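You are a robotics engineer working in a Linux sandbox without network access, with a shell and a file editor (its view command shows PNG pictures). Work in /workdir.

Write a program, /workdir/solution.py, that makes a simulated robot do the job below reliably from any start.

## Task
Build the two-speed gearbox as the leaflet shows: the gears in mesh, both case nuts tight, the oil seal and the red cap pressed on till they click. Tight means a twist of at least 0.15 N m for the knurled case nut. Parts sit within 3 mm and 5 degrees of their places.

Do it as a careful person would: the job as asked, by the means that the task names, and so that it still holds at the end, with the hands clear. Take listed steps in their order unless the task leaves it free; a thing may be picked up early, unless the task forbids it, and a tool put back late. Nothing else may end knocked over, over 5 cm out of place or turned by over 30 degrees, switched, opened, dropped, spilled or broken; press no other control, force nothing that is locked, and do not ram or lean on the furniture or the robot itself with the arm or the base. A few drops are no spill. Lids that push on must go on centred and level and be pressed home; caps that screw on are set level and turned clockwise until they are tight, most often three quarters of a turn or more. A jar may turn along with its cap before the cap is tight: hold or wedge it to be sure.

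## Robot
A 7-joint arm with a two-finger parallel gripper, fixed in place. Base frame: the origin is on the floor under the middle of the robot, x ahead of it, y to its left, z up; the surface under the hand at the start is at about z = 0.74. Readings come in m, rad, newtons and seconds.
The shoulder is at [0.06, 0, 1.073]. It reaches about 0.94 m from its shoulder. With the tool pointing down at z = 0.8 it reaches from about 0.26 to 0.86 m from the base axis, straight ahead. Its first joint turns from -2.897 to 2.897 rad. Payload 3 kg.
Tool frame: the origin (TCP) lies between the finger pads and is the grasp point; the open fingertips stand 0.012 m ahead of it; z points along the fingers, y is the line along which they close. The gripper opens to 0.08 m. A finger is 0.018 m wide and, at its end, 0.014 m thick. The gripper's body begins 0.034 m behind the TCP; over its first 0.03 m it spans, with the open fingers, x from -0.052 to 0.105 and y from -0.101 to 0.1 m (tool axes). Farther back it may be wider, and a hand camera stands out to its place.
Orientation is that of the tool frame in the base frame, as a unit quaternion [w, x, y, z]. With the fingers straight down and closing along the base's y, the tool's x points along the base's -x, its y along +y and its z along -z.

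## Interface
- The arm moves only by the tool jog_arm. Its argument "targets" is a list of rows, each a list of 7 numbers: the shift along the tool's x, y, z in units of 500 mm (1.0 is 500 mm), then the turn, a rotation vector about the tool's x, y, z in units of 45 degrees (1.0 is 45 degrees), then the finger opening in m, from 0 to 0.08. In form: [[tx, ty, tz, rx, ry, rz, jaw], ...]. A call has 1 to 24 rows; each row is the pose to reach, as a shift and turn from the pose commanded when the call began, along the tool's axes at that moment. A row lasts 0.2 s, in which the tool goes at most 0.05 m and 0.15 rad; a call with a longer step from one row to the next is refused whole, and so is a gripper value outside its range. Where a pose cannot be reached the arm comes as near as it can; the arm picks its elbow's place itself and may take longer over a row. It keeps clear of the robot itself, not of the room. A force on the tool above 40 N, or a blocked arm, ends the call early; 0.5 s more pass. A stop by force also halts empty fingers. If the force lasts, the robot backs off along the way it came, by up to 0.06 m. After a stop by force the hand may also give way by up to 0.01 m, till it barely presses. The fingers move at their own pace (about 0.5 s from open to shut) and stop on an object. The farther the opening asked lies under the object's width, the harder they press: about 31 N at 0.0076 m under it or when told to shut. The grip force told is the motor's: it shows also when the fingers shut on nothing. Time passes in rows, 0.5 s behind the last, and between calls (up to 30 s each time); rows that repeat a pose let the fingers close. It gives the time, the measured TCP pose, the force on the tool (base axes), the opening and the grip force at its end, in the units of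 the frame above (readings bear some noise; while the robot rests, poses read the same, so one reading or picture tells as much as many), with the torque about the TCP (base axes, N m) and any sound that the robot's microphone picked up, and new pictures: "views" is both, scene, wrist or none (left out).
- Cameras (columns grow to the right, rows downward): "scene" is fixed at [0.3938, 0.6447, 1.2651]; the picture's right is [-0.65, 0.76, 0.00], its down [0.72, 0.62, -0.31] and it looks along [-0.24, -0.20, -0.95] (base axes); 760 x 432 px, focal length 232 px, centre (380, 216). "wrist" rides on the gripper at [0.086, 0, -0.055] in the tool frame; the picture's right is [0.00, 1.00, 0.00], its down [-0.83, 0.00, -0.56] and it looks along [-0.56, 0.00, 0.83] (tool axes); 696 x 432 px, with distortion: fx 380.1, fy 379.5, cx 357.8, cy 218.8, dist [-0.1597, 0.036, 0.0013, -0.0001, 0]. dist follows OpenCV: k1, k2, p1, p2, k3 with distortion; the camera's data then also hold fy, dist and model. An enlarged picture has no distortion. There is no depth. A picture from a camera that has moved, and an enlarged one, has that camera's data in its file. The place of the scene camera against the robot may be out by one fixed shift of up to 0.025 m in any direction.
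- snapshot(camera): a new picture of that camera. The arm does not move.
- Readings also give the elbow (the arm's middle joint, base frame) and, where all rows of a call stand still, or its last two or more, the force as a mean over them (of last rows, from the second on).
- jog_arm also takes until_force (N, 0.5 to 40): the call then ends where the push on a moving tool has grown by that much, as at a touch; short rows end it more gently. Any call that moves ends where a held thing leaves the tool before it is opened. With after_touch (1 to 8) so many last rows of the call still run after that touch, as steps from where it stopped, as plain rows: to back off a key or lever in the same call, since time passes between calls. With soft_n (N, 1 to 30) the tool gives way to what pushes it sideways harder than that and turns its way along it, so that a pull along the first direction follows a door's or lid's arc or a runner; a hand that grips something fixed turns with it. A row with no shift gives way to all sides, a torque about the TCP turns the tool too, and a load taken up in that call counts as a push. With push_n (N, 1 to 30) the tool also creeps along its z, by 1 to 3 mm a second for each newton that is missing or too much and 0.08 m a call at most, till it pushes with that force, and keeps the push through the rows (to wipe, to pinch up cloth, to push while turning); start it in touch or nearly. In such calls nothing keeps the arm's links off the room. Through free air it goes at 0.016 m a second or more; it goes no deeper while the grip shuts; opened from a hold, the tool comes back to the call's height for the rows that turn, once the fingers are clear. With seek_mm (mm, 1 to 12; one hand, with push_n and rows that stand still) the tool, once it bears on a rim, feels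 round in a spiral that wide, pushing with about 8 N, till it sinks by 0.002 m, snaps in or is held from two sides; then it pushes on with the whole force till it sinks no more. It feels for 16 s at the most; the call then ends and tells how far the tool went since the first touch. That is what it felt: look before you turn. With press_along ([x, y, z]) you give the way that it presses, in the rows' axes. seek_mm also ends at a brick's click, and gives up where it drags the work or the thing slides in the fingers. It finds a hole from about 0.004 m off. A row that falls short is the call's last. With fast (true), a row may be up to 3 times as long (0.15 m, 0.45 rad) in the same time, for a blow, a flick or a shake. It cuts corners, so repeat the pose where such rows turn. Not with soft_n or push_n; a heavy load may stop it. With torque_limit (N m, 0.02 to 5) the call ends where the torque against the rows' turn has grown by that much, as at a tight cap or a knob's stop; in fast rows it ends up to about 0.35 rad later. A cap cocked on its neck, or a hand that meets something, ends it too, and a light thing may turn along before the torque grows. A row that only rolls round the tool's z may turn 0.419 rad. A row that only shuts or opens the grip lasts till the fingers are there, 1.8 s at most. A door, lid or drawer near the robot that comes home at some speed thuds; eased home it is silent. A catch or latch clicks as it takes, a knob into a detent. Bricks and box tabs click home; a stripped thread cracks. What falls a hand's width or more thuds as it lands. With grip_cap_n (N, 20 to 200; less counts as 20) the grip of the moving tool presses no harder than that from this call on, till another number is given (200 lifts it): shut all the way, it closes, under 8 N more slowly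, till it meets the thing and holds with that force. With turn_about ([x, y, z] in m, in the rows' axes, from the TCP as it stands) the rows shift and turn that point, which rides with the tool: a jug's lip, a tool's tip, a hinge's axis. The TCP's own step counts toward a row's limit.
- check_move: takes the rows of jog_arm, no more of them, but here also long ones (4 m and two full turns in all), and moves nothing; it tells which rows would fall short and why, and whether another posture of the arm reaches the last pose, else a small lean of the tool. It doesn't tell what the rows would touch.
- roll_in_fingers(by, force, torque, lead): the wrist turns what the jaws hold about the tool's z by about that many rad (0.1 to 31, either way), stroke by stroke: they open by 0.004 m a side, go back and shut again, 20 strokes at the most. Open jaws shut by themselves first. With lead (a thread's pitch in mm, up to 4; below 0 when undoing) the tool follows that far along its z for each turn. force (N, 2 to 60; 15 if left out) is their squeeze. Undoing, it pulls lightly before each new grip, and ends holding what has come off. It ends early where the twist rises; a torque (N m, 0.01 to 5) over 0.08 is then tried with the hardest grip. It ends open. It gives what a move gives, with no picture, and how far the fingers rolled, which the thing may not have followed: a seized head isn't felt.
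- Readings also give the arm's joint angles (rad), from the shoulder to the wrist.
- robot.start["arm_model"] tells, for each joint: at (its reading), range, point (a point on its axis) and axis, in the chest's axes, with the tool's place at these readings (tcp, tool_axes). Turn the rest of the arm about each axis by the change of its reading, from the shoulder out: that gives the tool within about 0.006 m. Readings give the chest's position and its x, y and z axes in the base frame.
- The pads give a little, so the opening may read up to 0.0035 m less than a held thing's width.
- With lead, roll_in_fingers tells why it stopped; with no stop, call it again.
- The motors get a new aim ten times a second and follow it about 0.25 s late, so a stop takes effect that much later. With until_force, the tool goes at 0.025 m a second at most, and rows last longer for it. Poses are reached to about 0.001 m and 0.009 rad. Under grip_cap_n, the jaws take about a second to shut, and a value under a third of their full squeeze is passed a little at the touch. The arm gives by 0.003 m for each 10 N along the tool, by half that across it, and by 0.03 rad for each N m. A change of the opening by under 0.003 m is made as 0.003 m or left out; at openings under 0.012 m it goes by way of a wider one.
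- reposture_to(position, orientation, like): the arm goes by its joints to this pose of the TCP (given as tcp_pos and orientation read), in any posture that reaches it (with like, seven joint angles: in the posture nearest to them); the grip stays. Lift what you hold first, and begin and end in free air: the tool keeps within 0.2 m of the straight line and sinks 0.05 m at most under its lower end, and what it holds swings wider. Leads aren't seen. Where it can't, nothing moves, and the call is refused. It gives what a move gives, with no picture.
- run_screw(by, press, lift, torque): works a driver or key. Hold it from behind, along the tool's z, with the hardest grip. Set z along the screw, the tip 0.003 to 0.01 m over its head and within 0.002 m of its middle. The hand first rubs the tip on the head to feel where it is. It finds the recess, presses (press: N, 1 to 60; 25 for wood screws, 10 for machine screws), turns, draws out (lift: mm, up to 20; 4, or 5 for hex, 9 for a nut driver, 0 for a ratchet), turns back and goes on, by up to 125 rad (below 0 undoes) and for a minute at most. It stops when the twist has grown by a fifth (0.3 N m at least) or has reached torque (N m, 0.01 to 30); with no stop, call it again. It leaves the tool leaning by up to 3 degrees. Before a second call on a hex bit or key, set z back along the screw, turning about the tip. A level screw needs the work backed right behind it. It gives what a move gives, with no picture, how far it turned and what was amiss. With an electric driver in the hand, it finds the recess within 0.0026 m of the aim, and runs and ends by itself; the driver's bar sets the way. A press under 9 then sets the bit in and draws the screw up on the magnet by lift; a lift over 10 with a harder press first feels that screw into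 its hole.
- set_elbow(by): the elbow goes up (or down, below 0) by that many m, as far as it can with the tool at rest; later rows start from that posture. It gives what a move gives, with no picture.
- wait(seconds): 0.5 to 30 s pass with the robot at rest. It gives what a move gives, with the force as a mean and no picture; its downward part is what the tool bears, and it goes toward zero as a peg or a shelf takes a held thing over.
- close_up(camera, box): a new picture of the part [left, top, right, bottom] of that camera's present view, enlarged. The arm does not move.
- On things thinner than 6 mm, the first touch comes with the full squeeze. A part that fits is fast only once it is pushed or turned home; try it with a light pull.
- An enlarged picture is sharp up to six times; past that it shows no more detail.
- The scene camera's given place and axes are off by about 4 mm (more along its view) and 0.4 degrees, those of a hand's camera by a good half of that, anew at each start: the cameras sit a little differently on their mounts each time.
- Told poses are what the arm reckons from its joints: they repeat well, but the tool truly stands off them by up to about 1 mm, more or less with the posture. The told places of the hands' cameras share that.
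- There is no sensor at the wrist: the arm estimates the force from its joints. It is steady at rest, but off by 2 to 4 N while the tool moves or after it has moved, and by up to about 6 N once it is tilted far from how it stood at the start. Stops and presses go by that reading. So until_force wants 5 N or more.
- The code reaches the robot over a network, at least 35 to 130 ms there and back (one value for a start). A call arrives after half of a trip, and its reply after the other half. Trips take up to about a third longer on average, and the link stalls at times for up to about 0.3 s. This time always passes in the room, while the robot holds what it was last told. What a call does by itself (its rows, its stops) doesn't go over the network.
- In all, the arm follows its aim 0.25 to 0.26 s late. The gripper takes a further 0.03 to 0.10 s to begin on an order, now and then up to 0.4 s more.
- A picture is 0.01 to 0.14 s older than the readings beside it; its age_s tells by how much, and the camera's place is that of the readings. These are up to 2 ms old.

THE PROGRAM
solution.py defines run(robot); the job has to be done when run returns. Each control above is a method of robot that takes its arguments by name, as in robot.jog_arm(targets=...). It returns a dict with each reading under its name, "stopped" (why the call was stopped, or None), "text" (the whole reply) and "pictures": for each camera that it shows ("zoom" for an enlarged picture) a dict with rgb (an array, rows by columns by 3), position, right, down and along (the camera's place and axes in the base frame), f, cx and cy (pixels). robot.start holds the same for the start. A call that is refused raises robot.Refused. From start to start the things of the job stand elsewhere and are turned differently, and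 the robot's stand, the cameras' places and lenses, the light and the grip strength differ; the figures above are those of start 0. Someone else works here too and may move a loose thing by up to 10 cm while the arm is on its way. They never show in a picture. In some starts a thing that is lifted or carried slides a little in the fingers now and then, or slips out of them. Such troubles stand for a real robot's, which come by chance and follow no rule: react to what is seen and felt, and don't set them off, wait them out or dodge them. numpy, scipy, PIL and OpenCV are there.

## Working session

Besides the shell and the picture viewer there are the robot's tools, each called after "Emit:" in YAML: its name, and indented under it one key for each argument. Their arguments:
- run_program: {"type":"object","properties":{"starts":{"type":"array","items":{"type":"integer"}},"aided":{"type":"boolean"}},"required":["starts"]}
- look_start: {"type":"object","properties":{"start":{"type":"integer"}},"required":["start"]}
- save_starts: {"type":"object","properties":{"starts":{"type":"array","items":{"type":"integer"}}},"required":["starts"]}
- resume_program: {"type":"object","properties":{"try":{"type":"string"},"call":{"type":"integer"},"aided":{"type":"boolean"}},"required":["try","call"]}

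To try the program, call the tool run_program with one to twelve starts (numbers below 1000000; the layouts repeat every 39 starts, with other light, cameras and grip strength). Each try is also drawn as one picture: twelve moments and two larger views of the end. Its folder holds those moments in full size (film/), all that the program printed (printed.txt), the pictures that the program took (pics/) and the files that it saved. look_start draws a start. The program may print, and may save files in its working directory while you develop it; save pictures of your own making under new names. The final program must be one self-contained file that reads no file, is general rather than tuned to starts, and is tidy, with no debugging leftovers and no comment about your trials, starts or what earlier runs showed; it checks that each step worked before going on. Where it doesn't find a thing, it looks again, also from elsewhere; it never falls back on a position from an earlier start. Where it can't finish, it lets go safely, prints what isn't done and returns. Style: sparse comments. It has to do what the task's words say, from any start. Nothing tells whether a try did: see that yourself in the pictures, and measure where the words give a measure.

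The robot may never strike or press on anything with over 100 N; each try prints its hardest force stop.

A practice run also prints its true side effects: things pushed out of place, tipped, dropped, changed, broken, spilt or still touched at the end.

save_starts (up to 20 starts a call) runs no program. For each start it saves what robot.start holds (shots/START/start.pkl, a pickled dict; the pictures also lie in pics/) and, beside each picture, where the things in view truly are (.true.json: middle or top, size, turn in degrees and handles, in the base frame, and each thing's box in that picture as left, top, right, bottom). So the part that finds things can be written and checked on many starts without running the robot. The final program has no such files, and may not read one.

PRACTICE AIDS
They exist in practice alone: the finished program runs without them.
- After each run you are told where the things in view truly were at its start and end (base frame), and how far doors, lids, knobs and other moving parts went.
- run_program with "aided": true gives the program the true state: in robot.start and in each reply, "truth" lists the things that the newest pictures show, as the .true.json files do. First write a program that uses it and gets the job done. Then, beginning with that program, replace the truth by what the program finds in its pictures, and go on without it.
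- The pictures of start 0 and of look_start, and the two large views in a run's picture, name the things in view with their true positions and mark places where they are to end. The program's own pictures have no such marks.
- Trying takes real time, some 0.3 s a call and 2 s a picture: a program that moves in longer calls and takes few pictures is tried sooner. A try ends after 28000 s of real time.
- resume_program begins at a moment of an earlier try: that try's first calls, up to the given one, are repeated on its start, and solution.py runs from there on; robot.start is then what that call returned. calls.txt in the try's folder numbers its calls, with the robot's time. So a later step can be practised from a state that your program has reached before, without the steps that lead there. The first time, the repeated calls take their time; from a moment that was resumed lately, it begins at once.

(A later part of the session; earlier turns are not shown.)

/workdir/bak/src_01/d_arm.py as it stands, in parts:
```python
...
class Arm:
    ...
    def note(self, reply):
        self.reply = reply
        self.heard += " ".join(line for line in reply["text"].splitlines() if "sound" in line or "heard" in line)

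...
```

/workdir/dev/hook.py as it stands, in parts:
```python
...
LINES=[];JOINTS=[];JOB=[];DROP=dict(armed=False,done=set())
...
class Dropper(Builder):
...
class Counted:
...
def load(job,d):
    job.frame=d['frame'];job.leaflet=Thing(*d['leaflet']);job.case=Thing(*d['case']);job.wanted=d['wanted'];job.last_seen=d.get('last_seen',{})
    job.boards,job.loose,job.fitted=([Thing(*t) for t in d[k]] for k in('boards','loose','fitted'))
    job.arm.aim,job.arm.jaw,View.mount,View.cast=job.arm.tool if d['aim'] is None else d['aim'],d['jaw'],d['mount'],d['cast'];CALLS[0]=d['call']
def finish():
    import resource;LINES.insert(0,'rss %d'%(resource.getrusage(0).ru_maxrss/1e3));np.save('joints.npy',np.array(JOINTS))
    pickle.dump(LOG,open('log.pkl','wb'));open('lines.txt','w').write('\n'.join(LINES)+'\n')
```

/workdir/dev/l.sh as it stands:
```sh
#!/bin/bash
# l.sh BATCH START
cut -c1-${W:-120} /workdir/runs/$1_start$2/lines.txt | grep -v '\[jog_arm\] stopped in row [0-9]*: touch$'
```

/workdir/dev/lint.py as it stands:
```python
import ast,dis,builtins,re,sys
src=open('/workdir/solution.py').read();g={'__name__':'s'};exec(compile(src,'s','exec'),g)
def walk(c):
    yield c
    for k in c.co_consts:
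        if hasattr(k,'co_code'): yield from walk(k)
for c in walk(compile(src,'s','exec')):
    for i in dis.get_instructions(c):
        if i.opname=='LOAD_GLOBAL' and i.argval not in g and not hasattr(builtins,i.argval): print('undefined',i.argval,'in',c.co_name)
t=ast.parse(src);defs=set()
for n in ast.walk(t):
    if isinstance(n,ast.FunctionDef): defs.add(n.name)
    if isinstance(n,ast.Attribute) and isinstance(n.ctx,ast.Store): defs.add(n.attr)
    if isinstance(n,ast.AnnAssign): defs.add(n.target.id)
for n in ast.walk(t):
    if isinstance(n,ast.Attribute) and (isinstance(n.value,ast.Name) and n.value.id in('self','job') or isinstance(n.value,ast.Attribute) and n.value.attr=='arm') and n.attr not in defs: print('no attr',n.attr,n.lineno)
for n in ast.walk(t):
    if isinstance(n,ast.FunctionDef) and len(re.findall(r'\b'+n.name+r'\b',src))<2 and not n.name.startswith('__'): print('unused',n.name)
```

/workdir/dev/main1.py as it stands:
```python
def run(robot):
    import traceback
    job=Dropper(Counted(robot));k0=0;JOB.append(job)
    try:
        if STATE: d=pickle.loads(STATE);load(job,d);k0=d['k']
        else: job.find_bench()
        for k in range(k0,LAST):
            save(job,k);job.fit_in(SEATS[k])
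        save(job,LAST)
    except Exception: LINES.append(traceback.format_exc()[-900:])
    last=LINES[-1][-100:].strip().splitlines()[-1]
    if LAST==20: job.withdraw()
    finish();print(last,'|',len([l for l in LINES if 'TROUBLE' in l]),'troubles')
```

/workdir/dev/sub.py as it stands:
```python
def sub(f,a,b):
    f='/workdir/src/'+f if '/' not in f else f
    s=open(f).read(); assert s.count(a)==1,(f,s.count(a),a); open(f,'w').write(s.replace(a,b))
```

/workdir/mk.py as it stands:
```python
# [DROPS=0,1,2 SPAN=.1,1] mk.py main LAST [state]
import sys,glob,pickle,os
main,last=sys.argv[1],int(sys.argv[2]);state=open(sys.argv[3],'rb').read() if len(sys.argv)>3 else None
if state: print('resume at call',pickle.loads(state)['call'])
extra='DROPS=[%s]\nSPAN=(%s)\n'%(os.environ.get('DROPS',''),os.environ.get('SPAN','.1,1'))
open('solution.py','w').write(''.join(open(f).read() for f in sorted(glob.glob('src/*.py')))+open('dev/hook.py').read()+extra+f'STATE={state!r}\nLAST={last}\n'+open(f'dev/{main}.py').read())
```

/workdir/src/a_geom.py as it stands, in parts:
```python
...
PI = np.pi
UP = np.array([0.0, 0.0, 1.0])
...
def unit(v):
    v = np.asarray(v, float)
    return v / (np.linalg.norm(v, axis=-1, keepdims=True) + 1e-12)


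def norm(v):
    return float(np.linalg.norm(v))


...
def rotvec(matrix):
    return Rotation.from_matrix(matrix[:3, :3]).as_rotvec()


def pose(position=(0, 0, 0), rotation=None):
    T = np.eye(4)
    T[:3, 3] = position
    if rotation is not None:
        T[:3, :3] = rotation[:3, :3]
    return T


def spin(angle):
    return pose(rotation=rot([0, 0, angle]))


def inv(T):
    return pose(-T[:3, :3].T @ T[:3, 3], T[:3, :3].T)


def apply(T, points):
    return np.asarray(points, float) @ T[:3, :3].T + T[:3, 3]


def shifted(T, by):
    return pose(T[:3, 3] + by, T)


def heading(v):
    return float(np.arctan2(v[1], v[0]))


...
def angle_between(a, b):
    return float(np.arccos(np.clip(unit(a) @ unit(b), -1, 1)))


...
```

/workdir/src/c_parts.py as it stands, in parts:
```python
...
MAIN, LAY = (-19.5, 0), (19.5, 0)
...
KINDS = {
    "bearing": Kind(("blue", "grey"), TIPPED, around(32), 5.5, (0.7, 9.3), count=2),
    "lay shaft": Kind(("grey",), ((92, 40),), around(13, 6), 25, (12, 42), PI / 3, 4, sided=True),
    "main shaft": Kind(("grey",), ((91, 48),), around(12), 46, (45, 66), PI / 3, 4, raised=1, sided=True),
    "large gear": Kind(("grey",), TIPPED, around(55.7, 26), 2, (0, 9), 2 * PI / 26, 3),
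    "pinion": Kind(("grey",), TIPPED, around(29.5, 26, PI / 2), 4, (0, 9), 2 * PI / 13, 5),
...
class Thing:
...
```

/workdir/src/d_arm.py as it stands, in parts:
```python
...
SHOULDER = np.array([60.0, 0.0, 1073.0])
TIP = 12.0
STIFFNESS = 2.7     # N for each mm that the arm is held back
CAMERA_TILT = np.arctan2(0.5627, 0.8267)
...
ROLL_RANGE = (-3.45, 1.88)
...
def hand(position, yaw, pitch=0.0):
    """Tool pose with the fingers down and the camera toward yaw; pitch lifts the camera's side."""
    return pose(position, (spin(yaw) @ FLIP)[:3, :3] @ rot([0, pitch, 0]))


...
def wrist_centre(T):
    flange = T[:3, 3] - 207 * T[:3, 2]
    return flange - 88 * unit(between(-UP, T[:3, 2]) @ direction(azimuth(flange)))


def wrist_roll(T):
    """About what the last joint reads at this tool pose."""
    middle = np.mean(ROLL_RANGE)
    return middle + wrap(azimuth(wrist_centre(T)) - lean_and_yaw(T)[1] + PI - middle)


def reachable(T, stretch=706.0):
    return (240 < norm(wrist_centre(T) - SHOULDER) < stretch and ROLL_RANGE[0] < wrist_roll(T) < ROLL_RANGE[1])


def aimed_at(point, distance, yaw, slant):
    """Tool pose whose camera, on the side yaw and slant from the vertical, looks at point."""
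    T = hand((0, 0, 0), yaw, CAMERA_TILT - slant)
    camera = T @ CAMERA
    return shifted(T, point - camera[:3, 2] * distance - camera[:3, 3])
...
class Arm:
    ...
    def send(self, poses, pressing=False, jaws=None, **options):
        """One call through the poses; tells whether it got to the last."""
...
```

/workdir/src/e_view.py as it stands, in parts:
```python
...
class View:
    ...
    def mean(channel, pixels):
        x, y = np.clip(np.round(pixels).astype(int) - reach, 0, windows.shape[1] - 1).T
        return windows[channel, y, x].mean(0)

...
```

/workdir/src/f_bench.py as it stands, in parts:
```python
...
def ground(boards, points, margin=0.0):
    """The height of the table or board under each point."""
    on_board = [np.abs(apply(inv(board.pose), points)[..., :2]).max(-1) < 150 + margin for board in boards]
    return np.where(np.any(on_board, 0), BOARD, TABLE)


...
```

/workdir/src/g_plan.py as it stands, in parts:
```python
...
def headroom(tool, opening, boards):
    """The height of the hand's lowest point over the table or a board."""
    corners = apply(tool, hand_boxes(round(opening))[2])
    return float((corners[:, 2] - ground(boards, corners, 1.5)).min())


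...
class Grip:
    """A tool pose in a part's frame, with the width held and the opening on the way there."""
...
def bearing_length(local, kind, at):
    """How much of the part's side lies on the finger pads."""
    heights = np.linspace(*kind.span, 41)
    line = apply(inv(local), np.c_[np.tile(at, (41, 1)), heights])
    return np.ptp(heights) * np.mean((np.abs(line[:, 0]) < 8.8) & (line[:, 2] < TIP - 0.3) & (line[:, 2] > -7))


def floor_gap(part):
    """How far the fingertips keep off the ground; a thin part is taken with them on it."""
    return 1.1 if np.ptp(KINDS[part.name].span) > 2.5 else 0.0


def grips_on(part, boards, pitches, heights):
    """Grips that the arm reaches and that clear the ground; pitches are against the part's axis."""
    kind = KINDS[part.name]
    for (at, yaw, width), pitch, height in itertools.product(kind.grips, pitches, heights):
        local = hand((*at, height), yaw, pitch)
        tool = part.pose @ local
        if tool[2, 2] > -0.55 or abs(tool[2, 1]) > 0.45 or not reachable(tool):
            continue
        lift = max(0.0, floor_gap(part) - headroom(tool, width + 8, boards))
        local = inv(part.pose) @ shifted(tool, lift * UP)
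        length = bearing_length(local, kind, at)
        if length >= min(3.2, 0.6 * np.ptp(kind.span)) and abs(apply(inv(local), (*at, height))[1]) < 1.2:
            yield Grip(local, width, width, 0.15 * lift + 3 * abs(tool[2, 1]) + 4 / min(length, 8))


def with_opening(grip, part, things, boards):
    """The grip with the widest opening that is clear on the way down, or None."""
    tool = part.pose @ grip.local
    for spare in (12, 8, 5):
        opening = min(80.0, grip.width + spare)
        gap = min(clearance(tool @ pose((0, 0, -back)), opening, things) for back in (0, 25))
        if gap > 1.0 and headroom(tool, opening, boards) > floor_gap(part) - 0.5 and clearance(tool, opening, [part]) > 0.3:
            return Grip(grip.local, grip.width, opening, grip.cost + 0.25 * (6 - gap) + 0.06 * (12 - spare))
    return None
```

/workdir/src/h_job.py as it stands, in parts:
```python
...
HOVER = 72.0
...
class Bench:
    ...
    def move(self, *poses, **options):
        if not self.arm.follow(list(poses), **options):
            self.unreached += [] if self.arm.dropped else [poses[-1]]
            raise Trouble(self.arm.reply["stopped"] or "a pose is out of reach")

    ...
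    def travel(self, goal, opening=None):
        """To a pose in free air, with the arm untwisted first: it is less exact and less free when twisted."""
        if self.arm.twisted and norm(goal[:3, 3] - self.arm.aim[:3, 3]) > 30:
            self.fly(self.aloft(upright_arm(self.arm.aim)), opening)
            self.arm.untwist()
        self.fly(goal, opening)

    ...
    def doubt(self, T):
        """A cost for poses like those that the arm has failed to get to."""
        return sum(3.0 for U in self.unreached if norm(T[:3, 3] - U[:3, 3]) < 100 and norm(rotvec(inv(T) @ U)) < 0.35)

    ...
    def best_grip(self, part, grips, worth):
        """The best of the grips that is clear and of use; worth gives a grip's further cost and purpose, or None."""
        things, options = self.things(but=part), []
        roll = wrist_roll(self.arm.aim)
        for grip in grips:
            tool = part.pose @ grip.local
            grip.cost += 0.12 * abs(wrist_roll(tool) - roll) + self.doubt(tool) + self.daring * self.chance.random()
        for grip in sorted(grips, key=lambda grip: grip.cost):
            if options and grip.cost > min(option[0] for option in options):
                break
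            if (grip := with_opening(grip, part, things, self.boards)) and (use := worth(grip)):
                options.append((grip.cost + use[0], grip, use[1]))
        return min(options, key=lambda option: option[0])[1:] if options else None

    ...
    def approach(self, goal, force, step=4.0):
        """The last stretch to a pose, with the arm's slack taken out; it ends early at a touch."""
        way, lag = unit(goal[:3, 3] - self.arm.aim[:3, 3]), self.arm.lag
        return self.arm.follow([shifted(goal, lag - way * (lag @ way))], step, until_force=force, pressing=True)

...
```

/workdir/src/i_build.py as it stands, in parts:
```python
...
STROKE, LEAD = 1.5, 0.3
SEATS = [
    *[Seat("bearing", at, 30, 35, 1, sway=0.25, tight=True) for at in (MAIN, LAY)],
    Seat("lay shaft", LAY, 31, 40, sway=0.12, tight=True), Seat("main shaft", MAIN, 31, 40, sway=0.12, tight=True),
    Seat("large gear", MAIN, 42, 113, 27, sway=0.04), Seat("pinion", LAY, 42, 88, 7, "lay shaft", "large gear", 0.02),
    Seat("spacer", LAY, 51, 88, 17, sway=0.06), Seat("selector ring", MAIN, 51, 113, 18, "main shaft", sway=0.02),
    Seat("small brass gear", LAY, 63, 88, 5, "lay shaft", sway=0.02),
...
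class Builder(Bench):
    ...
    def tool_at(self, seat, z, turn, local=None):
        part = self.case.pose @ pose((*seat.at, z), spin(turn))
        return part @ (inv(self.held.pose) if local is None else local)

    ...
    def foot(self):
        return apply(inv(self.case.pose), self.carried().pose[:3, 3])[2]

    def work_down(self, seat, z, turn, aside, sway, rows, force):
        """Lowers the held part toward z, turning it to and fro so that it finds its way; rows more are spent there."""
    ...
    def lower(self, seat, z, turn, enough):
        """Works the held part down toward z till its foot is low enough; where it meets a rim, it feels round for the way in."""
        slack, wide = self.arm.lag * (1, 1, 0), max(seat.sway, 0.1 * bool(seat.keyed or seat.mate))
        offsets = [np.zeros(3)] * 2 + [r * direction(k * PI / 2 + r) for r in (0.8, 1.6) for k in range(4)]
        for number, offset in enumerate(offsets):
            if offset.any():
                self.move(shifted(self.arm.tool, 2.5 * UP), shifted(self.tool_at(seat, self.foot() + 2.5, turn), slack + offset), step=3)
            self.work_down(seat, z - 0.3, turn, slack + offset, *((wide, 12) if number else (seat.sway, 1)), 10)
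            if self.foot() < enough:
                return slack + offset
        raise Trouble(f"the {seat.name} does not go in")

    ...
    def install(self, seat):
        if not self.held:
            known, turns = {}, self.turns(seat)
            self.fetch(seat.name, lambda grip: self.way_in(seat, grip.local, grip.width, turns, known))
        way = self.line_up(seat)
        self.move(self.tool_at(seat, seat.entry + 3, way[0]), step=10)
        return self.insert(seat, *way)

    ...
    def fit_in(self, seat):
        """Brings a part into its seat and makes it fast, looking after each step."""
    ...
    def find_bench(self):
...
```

View /workdir/runs/032_start8/film.png

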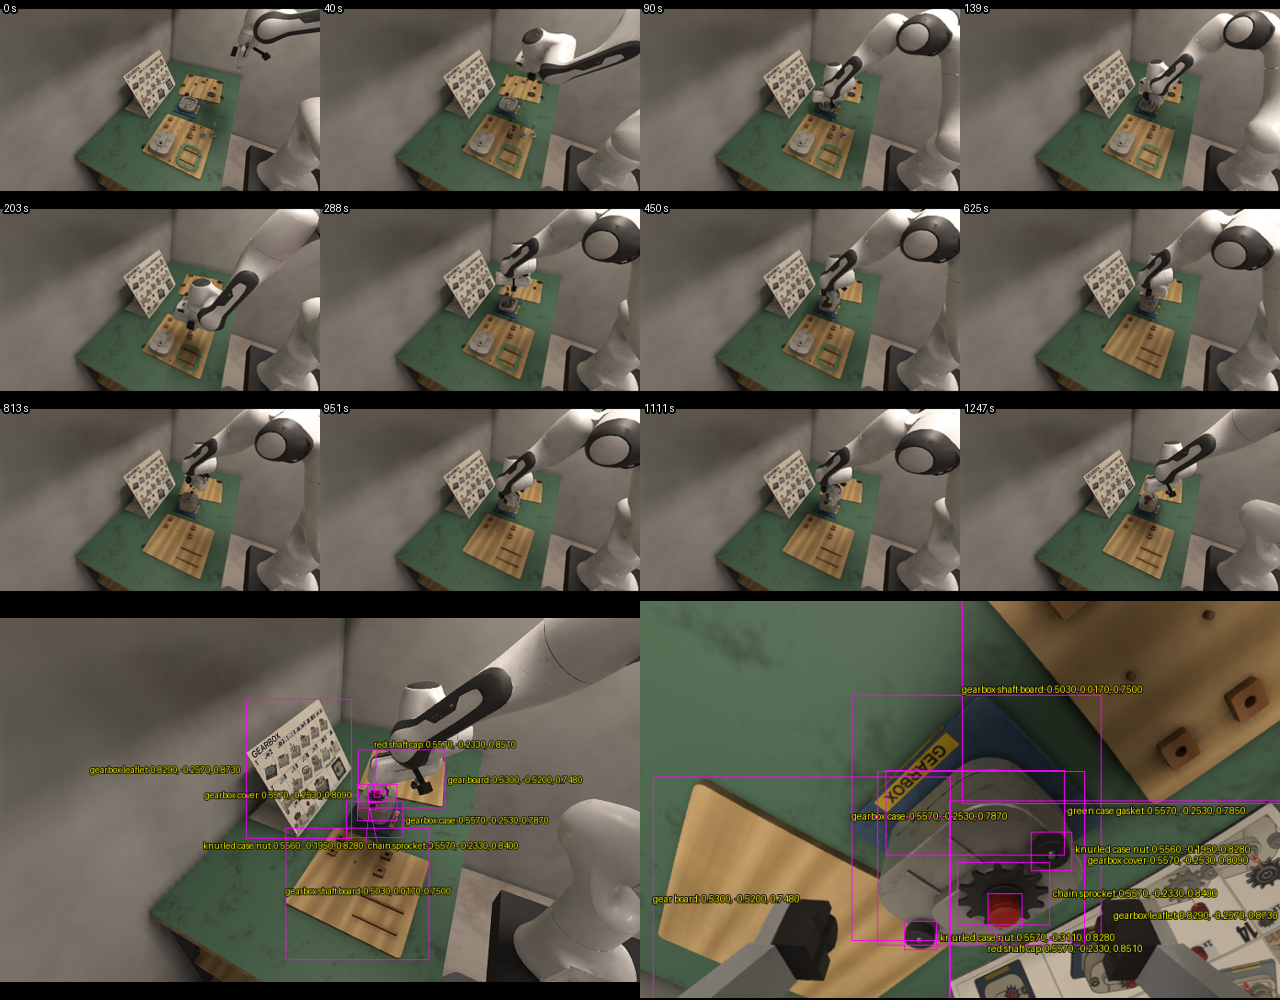

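```bash
cd /workdir && W=150 dev/l.sh 032 8 | grep -v "case#" | awk '/state 18/,0' | tail -n +7; W=260 dev/l.sh 032 8 | grep -B8 -A6 "^244 TROUBLE"; echo ======; W=150 dev/l.sh 032 1 | grep -v "case#" | awk '/state 15/,0' | grep -v "inspect#\|gripped"
```

```text
689 lower sprocket 96.90 102.67 [0.2 0.6 0. ] 0.00 -0.30 0.40 52.40
690 lower sprocket 96.90 102.67 [0.2 0.6 0. ] 0.20 -0.60 0.40 52.40
692 lower sprocket 96.90 102.67 [0.7 1.2 0. ] -2.20 -1.20 1.70 52.40
694 lower sprocket 96.90 97.78 [-0.4  1.2  0. ] 1.50 1.00 -1.40 52.40
699 fitted#141 sprocket 0.68 -20.17 -0.24 96.86 | -1.4 -0.4 160.3
699 ==== state 19 cap t=1204 cpu=107
701 inspect#142 cap 0.82 [ 517.  -632.7  755.2] tilt 0
704 gripped cap 16.90 18 33.50
707 held#143 cap 0.78 0.07 -0.34 -0.72 | 0.1 -0.0 -0.6
711 lower cap 105.70 109.02 [-0.1 -0.   0. ] 0.00 0.00 -0.50 16.90
712 lower cap 105.70 107.93 [-0.1 -0.   0. ] 0.80 -0.70 -1.10 16.90
717 fitted#146 cap 0.86 -20.39 -0.52 106.37 | 0.1 0.1 121.4
720 press cap 4.00 -1.28 1.00 0.00 2.90
721 press cap 8.00 -1.68 0.00 0.80 12.30
722   [jog_arm] heard: snap | None
722 press cap 12.00 -2.78 -1.20 1.40 20.00
726 fitted#148 cap 0.86 -20.24 -0.59 105.79 | -0.2 0.2 120.8
726 ==== state 20  t=1243 cpu=110
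227 lower small brass gear 62.70 63.16 [-0.8  0.4  0. ] 0.10 0.20 1.40 36.20
232 case#53  0.67 -0.01 0.55 0.19 | 0.0 0.0 -0.1
233 fitted#54 small brass gear 0.76 19.60 0.28 62.90 | -0.2 0.2 64.8
233 ==== state 9 large brass gear t=372 cpu=51
236 inspect#55 large brass gear 0.66 [ 657.3 -642.2  753.5] tilt 0
239 gripped large brass gear 46.10 47.60 33.20
242 held#56 large brass gear 0.74 0.69 0.53 -1.06 | -0.2 -0.1 0.4
244   [jog_arm] out of reach, approached as far as the arm can: row 2 (row 2: joint 6 at its end (1 is at the shoulder); short by 0.013 m and 0.0 rad) | None
244 TROUBLE a pose is out of reach
250 held#57 large brass gear 0.79 -0.01 0.01 -0.30 | -0.1 0.0 0.1
251 case#58  0.65 -0.07 0.44 -0.25 | 0.0 -0.0 0.0
252 fitted#59 small brass gear 0.69 19.23 0.06 62.44 | -0.7 -0.2 66.7
256 lower large brass gear 62.70 63.26 [-0.   0.5  0. ] 2.30 -0.50 -1.50 45.90
261 case#60  0.59 0.19 -0.09 0.73 | 0.0 -0.0 0.0
262 fitted#61 large brass gear 0.79 -19.64 0.16 62.35 | -0.5 1.1 -149.9
======
414 ==== state 15 nut t=668 cpu=80
422 held#94 nut 0.80 -0.40 0.68 0.09 | 0.3 -0.2 0.0
426 lower nut 88.70 88.81 [-0.2 -0.4  0. ] 0.50 -1.00 0.40 20.70
431 fitted#97 nut 0.74 57.42 0.30 86.76 | 0.2 -0.7 106.2
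465 strokes 5.26 0.20 0.09 0.09 0.11 0.06 -0.03 0.07 0.07 0.08 -0.06 0.11 0.09 0.07 0.11 0.12 0.09
471 fitted#99 nut 0.77 57.54 0.47 82.93 | 0.0 -0.7 105.7
485 strokes 1.43 0.20 -0.03 0.05 0.10 0.01 0.10
491 fitted#101 nut 0.78 57.66 0.14 81.80 | -0.2 -0.1 104.7
505 strokes 0.30 0.16 0.15 0.09 0.15 0.11 0.16
511 fitted#103 nut 0.74 57.81 0.03 81.16 | -0.2 -0.2 106.3
525 strokes -0.34 0.01 -0.10 0.02 0.08 0.06 0.08
531 fitted#105 nut 0.77 57.88 0.06 81.37 | -0.2 -0.3 105.6
531 ==== state 16 nut t=895 cpu=84
533 untwist [ 0.74  0.    0.    2.48  0.37  0.68 -0.06] [ 0.89 -0.   -0.17  2.49 -0.01  0.65  0.2 ] [ 0.17667128 -0.11202897  0.00547652]
541 held#107 nut 0.83 -0.06 0.66 0.15 | 0.3 -0.3 -1.1
545 lower nut 88.70 89.05 [0.1 0.4 0. ] 1.50 -0.70 -0.70 20.70
550 fitted#110 nut 0.79 -58.32 0.18 86.89 | -0.2 -0.2 90.3
584 strokes 5.39 0.27 0.02 0.08 0.18 0.14 -0.04 0.09 0.07 0.03 0.10 0.10 0.06 0.07 0.09 0.16 -0.02
590 fitted#112 nut 0.79 -58.58 0.29 82.88 | -0.2 0.6 90.7
604 strokes 1.38 0.28 0.01 0.08 0.10 0.08 0.13
610 fitted#114 nut 0.79 -58.07 0.10 82.07 | -0.5 -0.1 90.4
624 strokes 0.57 0.17 0.07 0.06 0.14 0.09 -0.07
630 fitted#116 nut 0.78 -58.08 0.19 81.26 | -0.4 0.1 91.9
644 strokes -0.24 0.00 0.01 0.33 -0.06 0.11 0.13
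650 fitted#118 nut 0.78 -58.17 0.12 81.30 | -0.3 0.6 90.7
650 ==== state 17 seal t=1129 cpu=89
658 held#120 seal 0.83 0.23 -0.22 0.39 | 0.2 -0.5 1.2
662 lower seal 92.69 91.47 [0.5 0.7 0. ] 2.10 -0.40 -0.30 20.70
667 fitted#123 seal 0.81 -19.05 -0.21 89.27 | 0.5 -0.1 149.4
670 press seal 4.00 -0.82 0.90 -2.80 6.50
671   [jog_arm] heard: snap | None
671 press seal 8.00 -1.82 -0.40 -3.30 13.00
676 fitted#125 seal 0.82 -19.30 -0.07 87.86 | 0.5 -0.1 149.5
676 ==== state 18 sprocket t=1167 cpu=94
685 TROUBLE the fingers missed the sprocket
689 spot 1 1 [('sprocket', 0)] missing 0
696   [jog_arm] stopped in row 1: the force on the tool passed its limit at 40 N (the readings are from after the stop); the commanded pose is now the
698 TROUBLE the fingers missed the sprocket
702 spot 1 1 [('sprocket', 0)] missing 0
711 TROUBLE the fingers missed the sprocket
715 spot 1 1 [('sprocket', 0)] missing 0
724 TROUBLE the fingers missed the sprocket
728 spot 1 1 [('sprocket', 0)] missing 0
737 TROUBLE the fingers missed the sprocket
741 spot 1 1 [('sprocket', 0)] missing 0
751 held#138 sprocket 0.82 1.42 -2.12 1.12 | 3.1 0.9 4.3
754 set down sprocket 0.30 46.34
782   [jog_arm] stopped in row 7: the held thing left the tool; the commanded pose is now the measured one | stopped in row 7: the held thing left the
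782 TROUBLE stopped in row 7: the held thing left the tool; the commanded pose is now the measured one
789 spot 1 1 [('sprocket', 0)] missing 0
799 held#151 sprocket 0.75 0.30 0.13 0.33 | 0.0 0.0 0.0
801 fitted#153 main shaft 0.47 -19.45 0.07 31.18 | 0.2 -0.1 100.8
804 lower sprocket 96.90 96.83 [ 0.2 -0.2  0. ] 2.00 -0.90 -1.80 52.50
809 fitted#155 sprocket 0.69 -19.59 0.42 96.70 | -1.3 0.8 160.8
809 ==== state 19 cap t=1352 cpu=107
817 held#157 cap 0.75 0.11 0.61 -0.37 | 0.1 -0.1 -0.4
821 lower cap 105.70 105.39 [-0.4  0.3  0. ] 2.30 -0.20 0.00 16.60
826 fitted#160 cap 0.86 -19.10 -0.17 106.22 | -0.6 -0.1 119.6
829 press cap 4.00 -0.78 1.30 -0.90 6.40
830 press cap 8.00 -1.08 -0.50 -2.20 15.90
831   [jog_arm] heard: snap | None
831 press cap 12.00 -2.28 -3.10 -6.80 24.50
835 fitted#162 cap 0.86 -19.10 -0.03 104.84 | -0.5 -0.1 119.6
835 ==== state 20  t=1387 cpu=109
```

```bash
cd /workdir && W=230 dev/l.sh 032 1 | grep -v "case#" | awk '/state 15/{exit}1' | grep -B3 -A2 -E "TROUBLE|untwist|nudge|rummage" | cut -c1-230 | head -70
```

```text
rss 348
14 calibrated 0.67 0.01 -1.37 6.07 | 0.0 0.0 -0.1
34 untwist [ 0.79  0.    0.    2.49 -0.17  0.09 -2.66] [ 0.45 -0.    0.28  2.44 -0.76  0.17 -2.21] [ 0.03825402  0.4684572  -0.22863773]
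46 spot 15 20 [('cover', 6), ('sprocket', 23), ('small brass gear', 24), ('selector ring', 29)] missing 0
46 ==== state 0 bearing t=63 cpu=21
--
367 inspect#84 cover 0.66 [290.2 790.4 771.2] tilt 6
370 gripped cover 33.70 34 29.90
372   [jog_arm] stopped in row 3: the held thing left the tool; the commanded pose is now the measured one | stopped in row 3: the held thing left the tool; the commanded pose is now the measured one
372 TROUBLE stopped in row 3: the held thing left the tool; the commanded pose is now the measured one
379 spot 1 1 [('cover', 5)] missing 0
381 inspect#85 cover 0.60 [293.2 792.7 770.6] tilt 6
```

```bash
cd /workdir && W=200 dev/l.sh 032 8 | awk '$1>=233 && $1<=250' | cut -c1-130; W=130 dev/l.sh 032 1 | awk '$1>=676 && $1<=800' | grep -v "case#\|TROUBLE"; grep stroke runs/027_start6/lines.txt | awk '{printf "%s:%s,%.2f ",$3,substr($4,1,1),$5}'; python3 - <<'E'
import numpy as np
np.set_printoptions(precision=2,suppress=True,linewidth=170)
J=np.load('/workdir/runs/032_start8/joints.npy')
for r in J:
    if 234<=r[0]<=249: print(r[:8],r[8:11]*1000,r[11:])
import pickle;print([j['range'] for j in pickle.load(open('/workdir/shots/0/start.pkl','rb'))['arm_model']['joints']] if 1 else '')
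E
```

```text
233 fitted#54 small brass gear 0.76 19.60 0.28 62.90 | -0.2 0.2 64.8
233 ==== state 9 large brass gear t=372 cpu=51
236 inspect#55 large brass gear 0.66 [ 657.3 -642.2  753.5] tilt 0
239 gripped large brass gear 46.10 47.60 33.20
242 held#56 large brass gear 0.74 0.69 0.53 -1.06 | -0.2 -0.1 0.4
244   [jog_arm] out of reach, approached as far as the arm can: row 2 (row 2: joint 6 at its end (1 is at the shoulder); short by 
244 TROUBLE a pose is out of reach
250 held#57 large brass gear 0.79 -0.01 0.01 -0.30 | -0.1 0.0 0.1
676 fitted#125 seal 0.82 -19.30 -0.07 87.86 | 0.5 -0.1 149.5
676 ==== state 18 sprocket t=1167 cpu=94
678 inspect#126 sprocket 0.64 [829.3 235.  752.1] tilt 24
680 inspect#127 sprocket 0.63 [829.1 235.1 752.1] tilt 24
683 gripped sprocket 0.00 51.60 21.70
689 spot 1 1 [('sprocket', 0)] missing 0
691 inspect#128 sprocket 0.66 [884.4 261.8 744. ] tilt 0
693 inspect#129 sprocket 0.76 [884.5 261.7 744. ] tilt 0
696   [jog_arm] stopped in row 1: the force on the tool passed its limit at 40 N (the readings are from after the stop); the comma
696 gripped sprocket 22.20 51.60 0.00
702 spot 1 1 [('sprocket', 0)] missing 0
704 inspect#130 sprocket 0.64 [887.3 261.6 744. ] tilt 0
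706 inspect#131 sprocket 0.74 [887.4 261.3 744. ] tilt 0
709 gripped sprocket 24.80 51.60 29.50
715 spot 1 1 [('sprocket', 0)] missing 0
717 inspect#132 sprocket 0.64 [887.2 261.1 744. ] tilt 0
719 inspect#133 sprocket 0.78 [887.3 261.  744. ] tilt 0
722 gripped sprocket 38.50 51.60 29.80
728 spot 1 1 [('sprocket', 0)] missing 0
730 inspect#134 sprocket 0.62 [887.5 266.5 744. ] tilt 0
732 inspect#135 sprocket 0.77 [887.2 266.3 744. ] tilt 0
735 gripped sprocket 0.00 51.60 23.40
741 spot 1 1 [('sprocket', 0)] missing 0
743 inspect#136 sprocket 0.67 [889.6 266.7 744. ] tilt 0
745 inspect#137 sprocket 0.84 [889.6 266.4 744. ] tilt 0
748 gripped sprocket 47.70 51.60 30.40
751 held#138 sprocket 0.82 1.42 -2.12 1.12 | 3.1 0.9 4.3
754 set down sprocket 0.30 46.34
758 inspect#139 sprocket 0.61 [591.  148.5 753. ] tilt 0
760 inspect#140 sprocket 0.67 [591.  148.1 753. ] tilt 0
763 inspect#141 sprocket 0.61 [591.4 148.9 753. ] tilt 0
765 inspect#142 sprocket 0.65 [591.5 148.2 753. ] tilt 0
767 inspect#143 sprocket 0.61 [591.6 148.5 753. ] tilt 0
769 inspect#144 sprocket 0.63 [591.7 148.4 753. ] tilt 0
771 inspect#145 sprocket 0.64 [591.5 148.7 753. ] tilt 0
773 inspect#146 sprocket 0.64 [591.6 148.7 753. ] tilt 0
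775 inspect#147 sprocket 0.66 [591.1 148.7 753. ] tilt 0
777 inspect#148 sprocket 0.62 [590.9 148.7 753. ] tilt 0
780 gripped sprocket 52.50 51.60 29.60
782   [jog_arm] stopped in row 7: the held thing left the tool; the commanded pose is now the measured one | stopped in row 7: the
789 spot 1 1 [('sprocket', 0)] missing 0
791 inspect#149 sprocket 0.58 [544.9 228.  753.9] tilt 4
793 inspect#150 sprocket 0.63 [545.1 228.1 753. ] tilt 0
796 gripped sprocket 52.50 51.60 30.60
799 held#151 sprocket 0.75 0.30 0.13 0.33 | 0.0 0.0 0.0
0:T,0.12 1:T,0.13 2:T,0.07 3:F,0.10 4:T,0.04 5:T,0.03 6:T,0.00 7:T,0.07 8:T,-0.01 9:F,0.13 10:T,0.13 11:T,0.05 12:T,0.13 13:T,0.03 14:T,0.08 15:T,0.02 16:T,0.11 17:T,0.00 18:T,0.03 19:T,0.06 20:T,-0.07 21:T,0.08 22:T,0.12 23:T,0.01 24:T,0.07 25:F,-0.22 26:F,0.11 27:T,0.27 28:T,0.18 0:T,0.17 1:T,0.11 2:T,-0.03 3:T,0.06 4:T,0.09 5:T,0.05 6:F,0.14 7:T,0.03 8:T,-0.03 9:F,0.02 10:T,0.03 11:T,-0.12 12:T,-0.08 13:F,0.10 14:T,-0.01 15:T,0.12 16:T,0.07 17:T,0.12 18:T,0.10 19:F,0.22 20:T,-0.02 21:T,0.04 22:T,0.00 23:T,-0.02 24:T,0.02 25:T,-0.05 26:F,-0.10 27:F,0.13 28:T,0.17 29:T,0.10 [234.    -0.77   0.82  -0.03   1.69  -0.26   0.01  -2.09] [ 612.5 -535.9  845.6] [-0.01 -0.67  0.68 -0.3 ]
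[235.    -0.89   1.11   0.     1.31  -0.62  -0.07  -2.57] [ 628.5 -609.1  810.9] [ 0.15  0.85 -0.37  0.35]
[237.    -0.92   1.29   0.09   1.05  -0.53   0.02  -2.72] [ 646.2 -631.   782.9] [ 0.15  0.85 -0.37  0.35]
[238.    -0.93   1.44   0.15   0.84  -0.51   0.1   -2.8 ] [ 657.6 -641.9  765.5] [ 0.15  0.85 -0.37  0.35]
[239.    -0.93   1.44   0.15   0.84  -0.51   0.1   -2.8 ] [ 657.8 -641.9  765.5] [ 0.15  0.85 -0.37  0.35]
[240.    -0.94   1.37   0.15   0.9   -0.52   0.09  -2.78] [ 656.9 -641.8  781.7] [ 0.15  0.85 -0.37  0.35]
[241.    -0.02   0.87  -0.78   2.39  -0.08  -0.57  -2.28] [ 445.9 -436.   805.8] [ 0.21  0.77 -0.51  0.32]
[243.    -0.02   0.87  -0.78   2.39  -0.08  -0.57  -2.28] [ 445.2 -436.6  806.6] [ 0.21  0.77 -0.51  0.32]
[244.    -0.03   0.89  -0.77   2.38  -0.08  -0.57  -2.27] [ 445.2 -436.2  797.2] [ 0.21  0.77 -0.52  0.31]
[245.    -0.03   0.89  -0.77   2.38  -0.08  -0.57  -2.27] [ 445.3 -436.3  797.5] [ 0.21  0.77 -0.52  0.31]
[246.     0.     0.81  -0.81   2.41  -0.1   -0.54  -2.29] [ 445.3 -436.4  822.3] [ 0.21  0.77 -0.52  0.31]
[247.     0.02   0.78  -0.83   2.42  -0.12  -0.52  -2.3 ] [ 445.5 -436.5  834.8] [ 0.21  0.77 -0.52  0.31]
[248.    -0.01   0.66  -0.68   1.72   0.56   1.54  -0.22] [ 542.4 -258.3  895.3] [-0.23  0.32  0.9   0.18]
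[249.    -0.06   0.8   -0.65   1.57   0.65   1.73   0.12] [ 555.3 -235.6  877.2] [-0.33  0.45  0.81  0.19]Traceback (most recent call last):
  File "<stdin>", line 6, in <module>
KeyError: 'joints'
```

```bash
cd /workdir && python3 - <<'E'
exec(open('dev/sub.py').read())
sub('d_arm.py','''def reachable(T, stretch=706.0):
    return (240 < norm(wrist_centre(T) - SHOULDER) < stretch and ROLL_RANGE[0] < wrist_roll(T) < ROLL_RANGE[1])
''','''def reachable(T, stretch=706.0):
    wrist = wrist_centre(T) - SHOULDER
    span, outward = norm(wrist), unit(wrist * (1, 1, 0))
    if not (240 < span < stretch and ROLL_RANGE[0] < wrist_roll(T) < ROLL_RANGE[1]):
        return False
    forearm = angle_between(wrist, UP) + np.arccos((span ** 2 + FOREARM ** 2 - UPPER_ARM ** 2) / (2 * span * FOREARM)) + 0.21
    return PI - np.arctan2(T[:3, 2] @ outward, -T[2, 2]) - forearm > -0.42
''')
sub('d_arm.py',"TIP = 12.0\n","UPPER_ARM, FOREARM, TIP = 326.6, 392.8, 12.0\n")
# short grips go down to the ground
s=open('src/g_plan.py').read()
a=s.index('def floor_gap');b=s.index('def with_opening')
s=s[:a]+'''def grips_on(part, boards, pitches, heights):
    """Grips that the arm reaches; pitches are against the part's axis. Where there is little to hold, the fingertips touch the ground."""
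    kind = KINDS[part.name]
    for (at, yaw, width), pitch, height in itertools.product(kind.grips, pitches, heights):
        tool = part.pose @ hand((*at, height), yaw, pitch)
        if tool[2, 2] > -0.55 or abs(tool[2, 1]) > 0.45 or not reachable(tool):
            continue
        room = headroom(tool, width + 8, boards)
        for floor_gap in (1.1, 0.0):
            lift = max(0.0, floor_gap - room)
            local = inv(part.pose) @ shifted(tool, lift * UP)
            length = bearing_length(local, kind, at)
            if length >= 5 or room > 1.1:
                break
        if length >= min(3.2, 0.6 * np.ptp(kind.span)) and abs(apply(inv(local), (*at, height))[1]) < 1.2:
            yield Grip(local, width, width, 0.15 * lift + 3 * abs(tool[2, 1]) + 4 / min(length, 8))


'''+s[b:]
s=s.replace("headroom(tool, opening, boards) > floor_gap(part) - 0.5 and","headroom(tool, opening, boards) > floor_gap - 0.5 and")
s=s.replace("    tool = part.pose @ grip.local\n    for spare in","    tool = part.pose @ grip.local\n    floor_gap = min(1.1, headroom(tool, grip.width + 8, boards))\n    for spare in")
open('src/g_plan.py','w').write(s)
sub('h_job.py',"""        roll = wrist_roll(self.arm.aim)
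        for grip in grips:
            tool = part.pose @ grip.local
            grip.cost += 0.12 * abs(wrist_roll(tool) - roll) + self.doubt(tool) + self.daring * self.chance.random()
""","""        roll, under = wrist_roll(self.arm.aim), apply(inv(self.arm.aim), part.middle)
        hovering = norm(under[:2]) < 15 + 1.2 * part.shape.radius * (part.shape.radius > 50) and under[2] < HOVER + 40
        for grip in grips:
            tool = part.pose @ grip.local
            grip.cost += 0.12 * abs(wrist_roll(tool) - roll) + self.doubt(tool)
            grip.cost += 1.5 * (norm(rotvec(inv(tool) @ self.arm.aim)) > 0.28) if hovering else self.daring * self.chance.random()
""")
sub('i_build.py','''        for number, offset in enumerate(offsets):
            if offset.any():
                self.move(shifted(self.arm.tool, 2.5 * UP), shifted(self.tool_at(seat, self.foot() + 2.5, turn), slack + offset), step=3)
            self.work_down(seat, z - 0.3, turn, slack + offset, *((wide, 12) if number else (seat.sway, 1)), 10)
            if self.foot() < enough:
                return slack + offset
''','''        tries, lowest = [slack + offset for offset in offsets], None
        for number in range(24):
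            if not tries:
                break
            aside = tries.pop(0)
            if number > 1:
                self.move(shifted(self.arm.tool, 2.5 * UP), shifted(self.tool_at(seat, self.foot() + 2.5, turn), aside), step=3)
            self.work_down(seat, z - 0.3, turn, aside, *((wide, 12) if number else (seat.sway, 1)), 10)
            if self.foot() < enough:
                return aside
            if lowest is None or self.foot() < lowest - 4:
                tries, lowest = [aside + offset for offset in offsets[1 + bool(number):]], self.foot()
''')
open('dev/nut.py','w').write('''def run(robot):
    import traceback
    job=Dropper(Counted(robot));JOB.append(job);arm=job.arm
    try:
        job.find_bench()
        job.fitted=[Thing("main shaft",pose((*MAIN,-40)))]
        SEATS[14].z=44;SEATS[15].z=80;job.fit_in(SEATS[14]);job.case.pose=shifted(job.case.pose,0*UP)
        seat=SEATS[15];job.install(seat);job.travel(shifted(arm.aim,20*UP),80)
        middle=apply(job.case.pose,(*seat.at,seat.z+7+TIP))
        start=min([hand(middle,heading(job.case.pose[:3,0])+side) for side in(0,PI)],key=lambda T:abs(wrist_roll(T)-np.mean(ROLL_RANGE)))@spin(-STROKE/2)
        job.travel(shifted(start,32*UP),28);job.approach(start,10);start=arm.aim;arm.grip(0)
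        def truth():
            r=robot.snapshot(camera="wrist");t=r.get("truth") or [];t=t["things"] if isinstance(t,dict) else t
            n=[x for x in t if "nut" in x["name"] and x["centre"][2]>.8];c=[x for x in t if x["name"]=="gearbox case"]
            return [{k:v for k,v in x.items() if k not in("name","box","size","handles","box_px")} for x in n+c]
        def back():
            b=[arm.aim@spin(-norm(rotvec(inv(start)@arm.aim))*k/4) for k in range(5)];arm.send(b+[start]*2,pressing=True,jaws=[27]*6+[0])
        def stroke(**o):
            ok=arm.send([start@spin(STROKE*k/4) for k in(0,1,2,3,4)],pressing=True,**o);return ok,round(norm(rotvec(inv(start)@arm.tool)),2),arm.reply["wrist_torque"][2]
        def steps(d,n):
            out=[]
            for _ in range(n): arm.send([arm.aim@spin(d)],pressing=True);out.append(float(arm.reply["wrist_torque"][2]))
            return out
        def waits(n): return [float(robot.wait(seconds=.5)["wrist_torque"][2]) for _ in range(n)]
        note("free fwd",steps(.02,16));note("wait",waits(8));note("free back",steps(-.02,16));note("wait",waits(8))
        for k in range(32):
            r=stroke(torque_limit=(.15,.2,.25)[k%3]) if k<15 else stroke();back();note("s",k,r,truth() if k>=14 or k<2 else "")
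        for lim in(.15,.2,.25,.3,.4):
            o=[]
            for _ in range(4): o.append(stroke(torque_limit=lim));back()
            note("lim",lim,o)
        note(str(truth()));note("tight fwd",steps(.02,24));note("wait",waits(8));note(str(truth()),arm.reply["gripper_force"])
        note("tight back",steps(-.01,40));note("wait",waits(8));arm.grip(28);note(str(truth()))
    except Exception: LINES.append(traceback.format_exc()[-900:])
    finish();print(LINES[-1][-200:])
''')
E
python3 mk.py nut 20; python3 dev/lint.py; python3 -c "
import json;print(json.load(open('shots/1/pics/000_scene.true.json'))['things'][0])"
```

```text
no attr NORMALS 129
unused run
unused withdraw
{'name': 'gearbox case', 'centre': [0.447, 0.368, 0.787], 'size': [0.16, 0.15, 0.095], 'yaw': -113.0, 'tilt': 0, 'foot_top_z': [0.74, 0.835], 'box': [289, 170, 363, 246]}
```

```bash
cd /workdir; ls; wc -l src/*.py dev/*.py solution.py
```

```text
bak
dev
mk.py
pics
runs
shots
solution.py
src
start0
t_truth.py
tools_montage.py
v
Added: rummage (part on gearbox), presence (edges x colour), untwist, dev/final.py (final run()), DROPS=.. SPAN=.. env for mk.py emulates drops; rummageNNN.pkl dumps. dev/mkstate.py resumes at later call.
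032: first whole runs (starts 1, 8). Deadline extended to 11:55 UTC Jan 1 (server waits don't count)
    94 src/a_geom.py
   171 src/b_shape.py
   127 src/c_parts.py
   166 src/d_arm.py
   240 src/e_view.py
   277 src/f_bench.py
    83 src/g_plan.py
   462 src/h_job.py
   333 src/i_build.py
    30 dev/absent.py
    41 dev/base0.py
     1 dev/c0.py
    33 dev/collect1.py
    10 dev/dry.py
    15 dev/exp.py
    11 dev/final.py
    25 dev/fitcase.py
    49 dev/fitparts.py
    57 dev/hook.py
    30 dev/lib.py
    18 dev/lint.py
    13 dev/main1.py
     7 dev/mkstate.py
    35 dev/nut.py
    14 dev/odd.py
    20 dev/ortho_all.py
    26 dev/probe.py
     1 dev/rects.py
    12 dev/scene_az.py
    10 dev/see.py
    40 dev/shapefit.py
    10 dev/show.py
    13 dev/stitch.py
     3 dev/sub.py
     9 dev/t_survey.py
    26 dev/tune.py
    44 dev/vis0.py
  2049 solution.py
  4605 total
```

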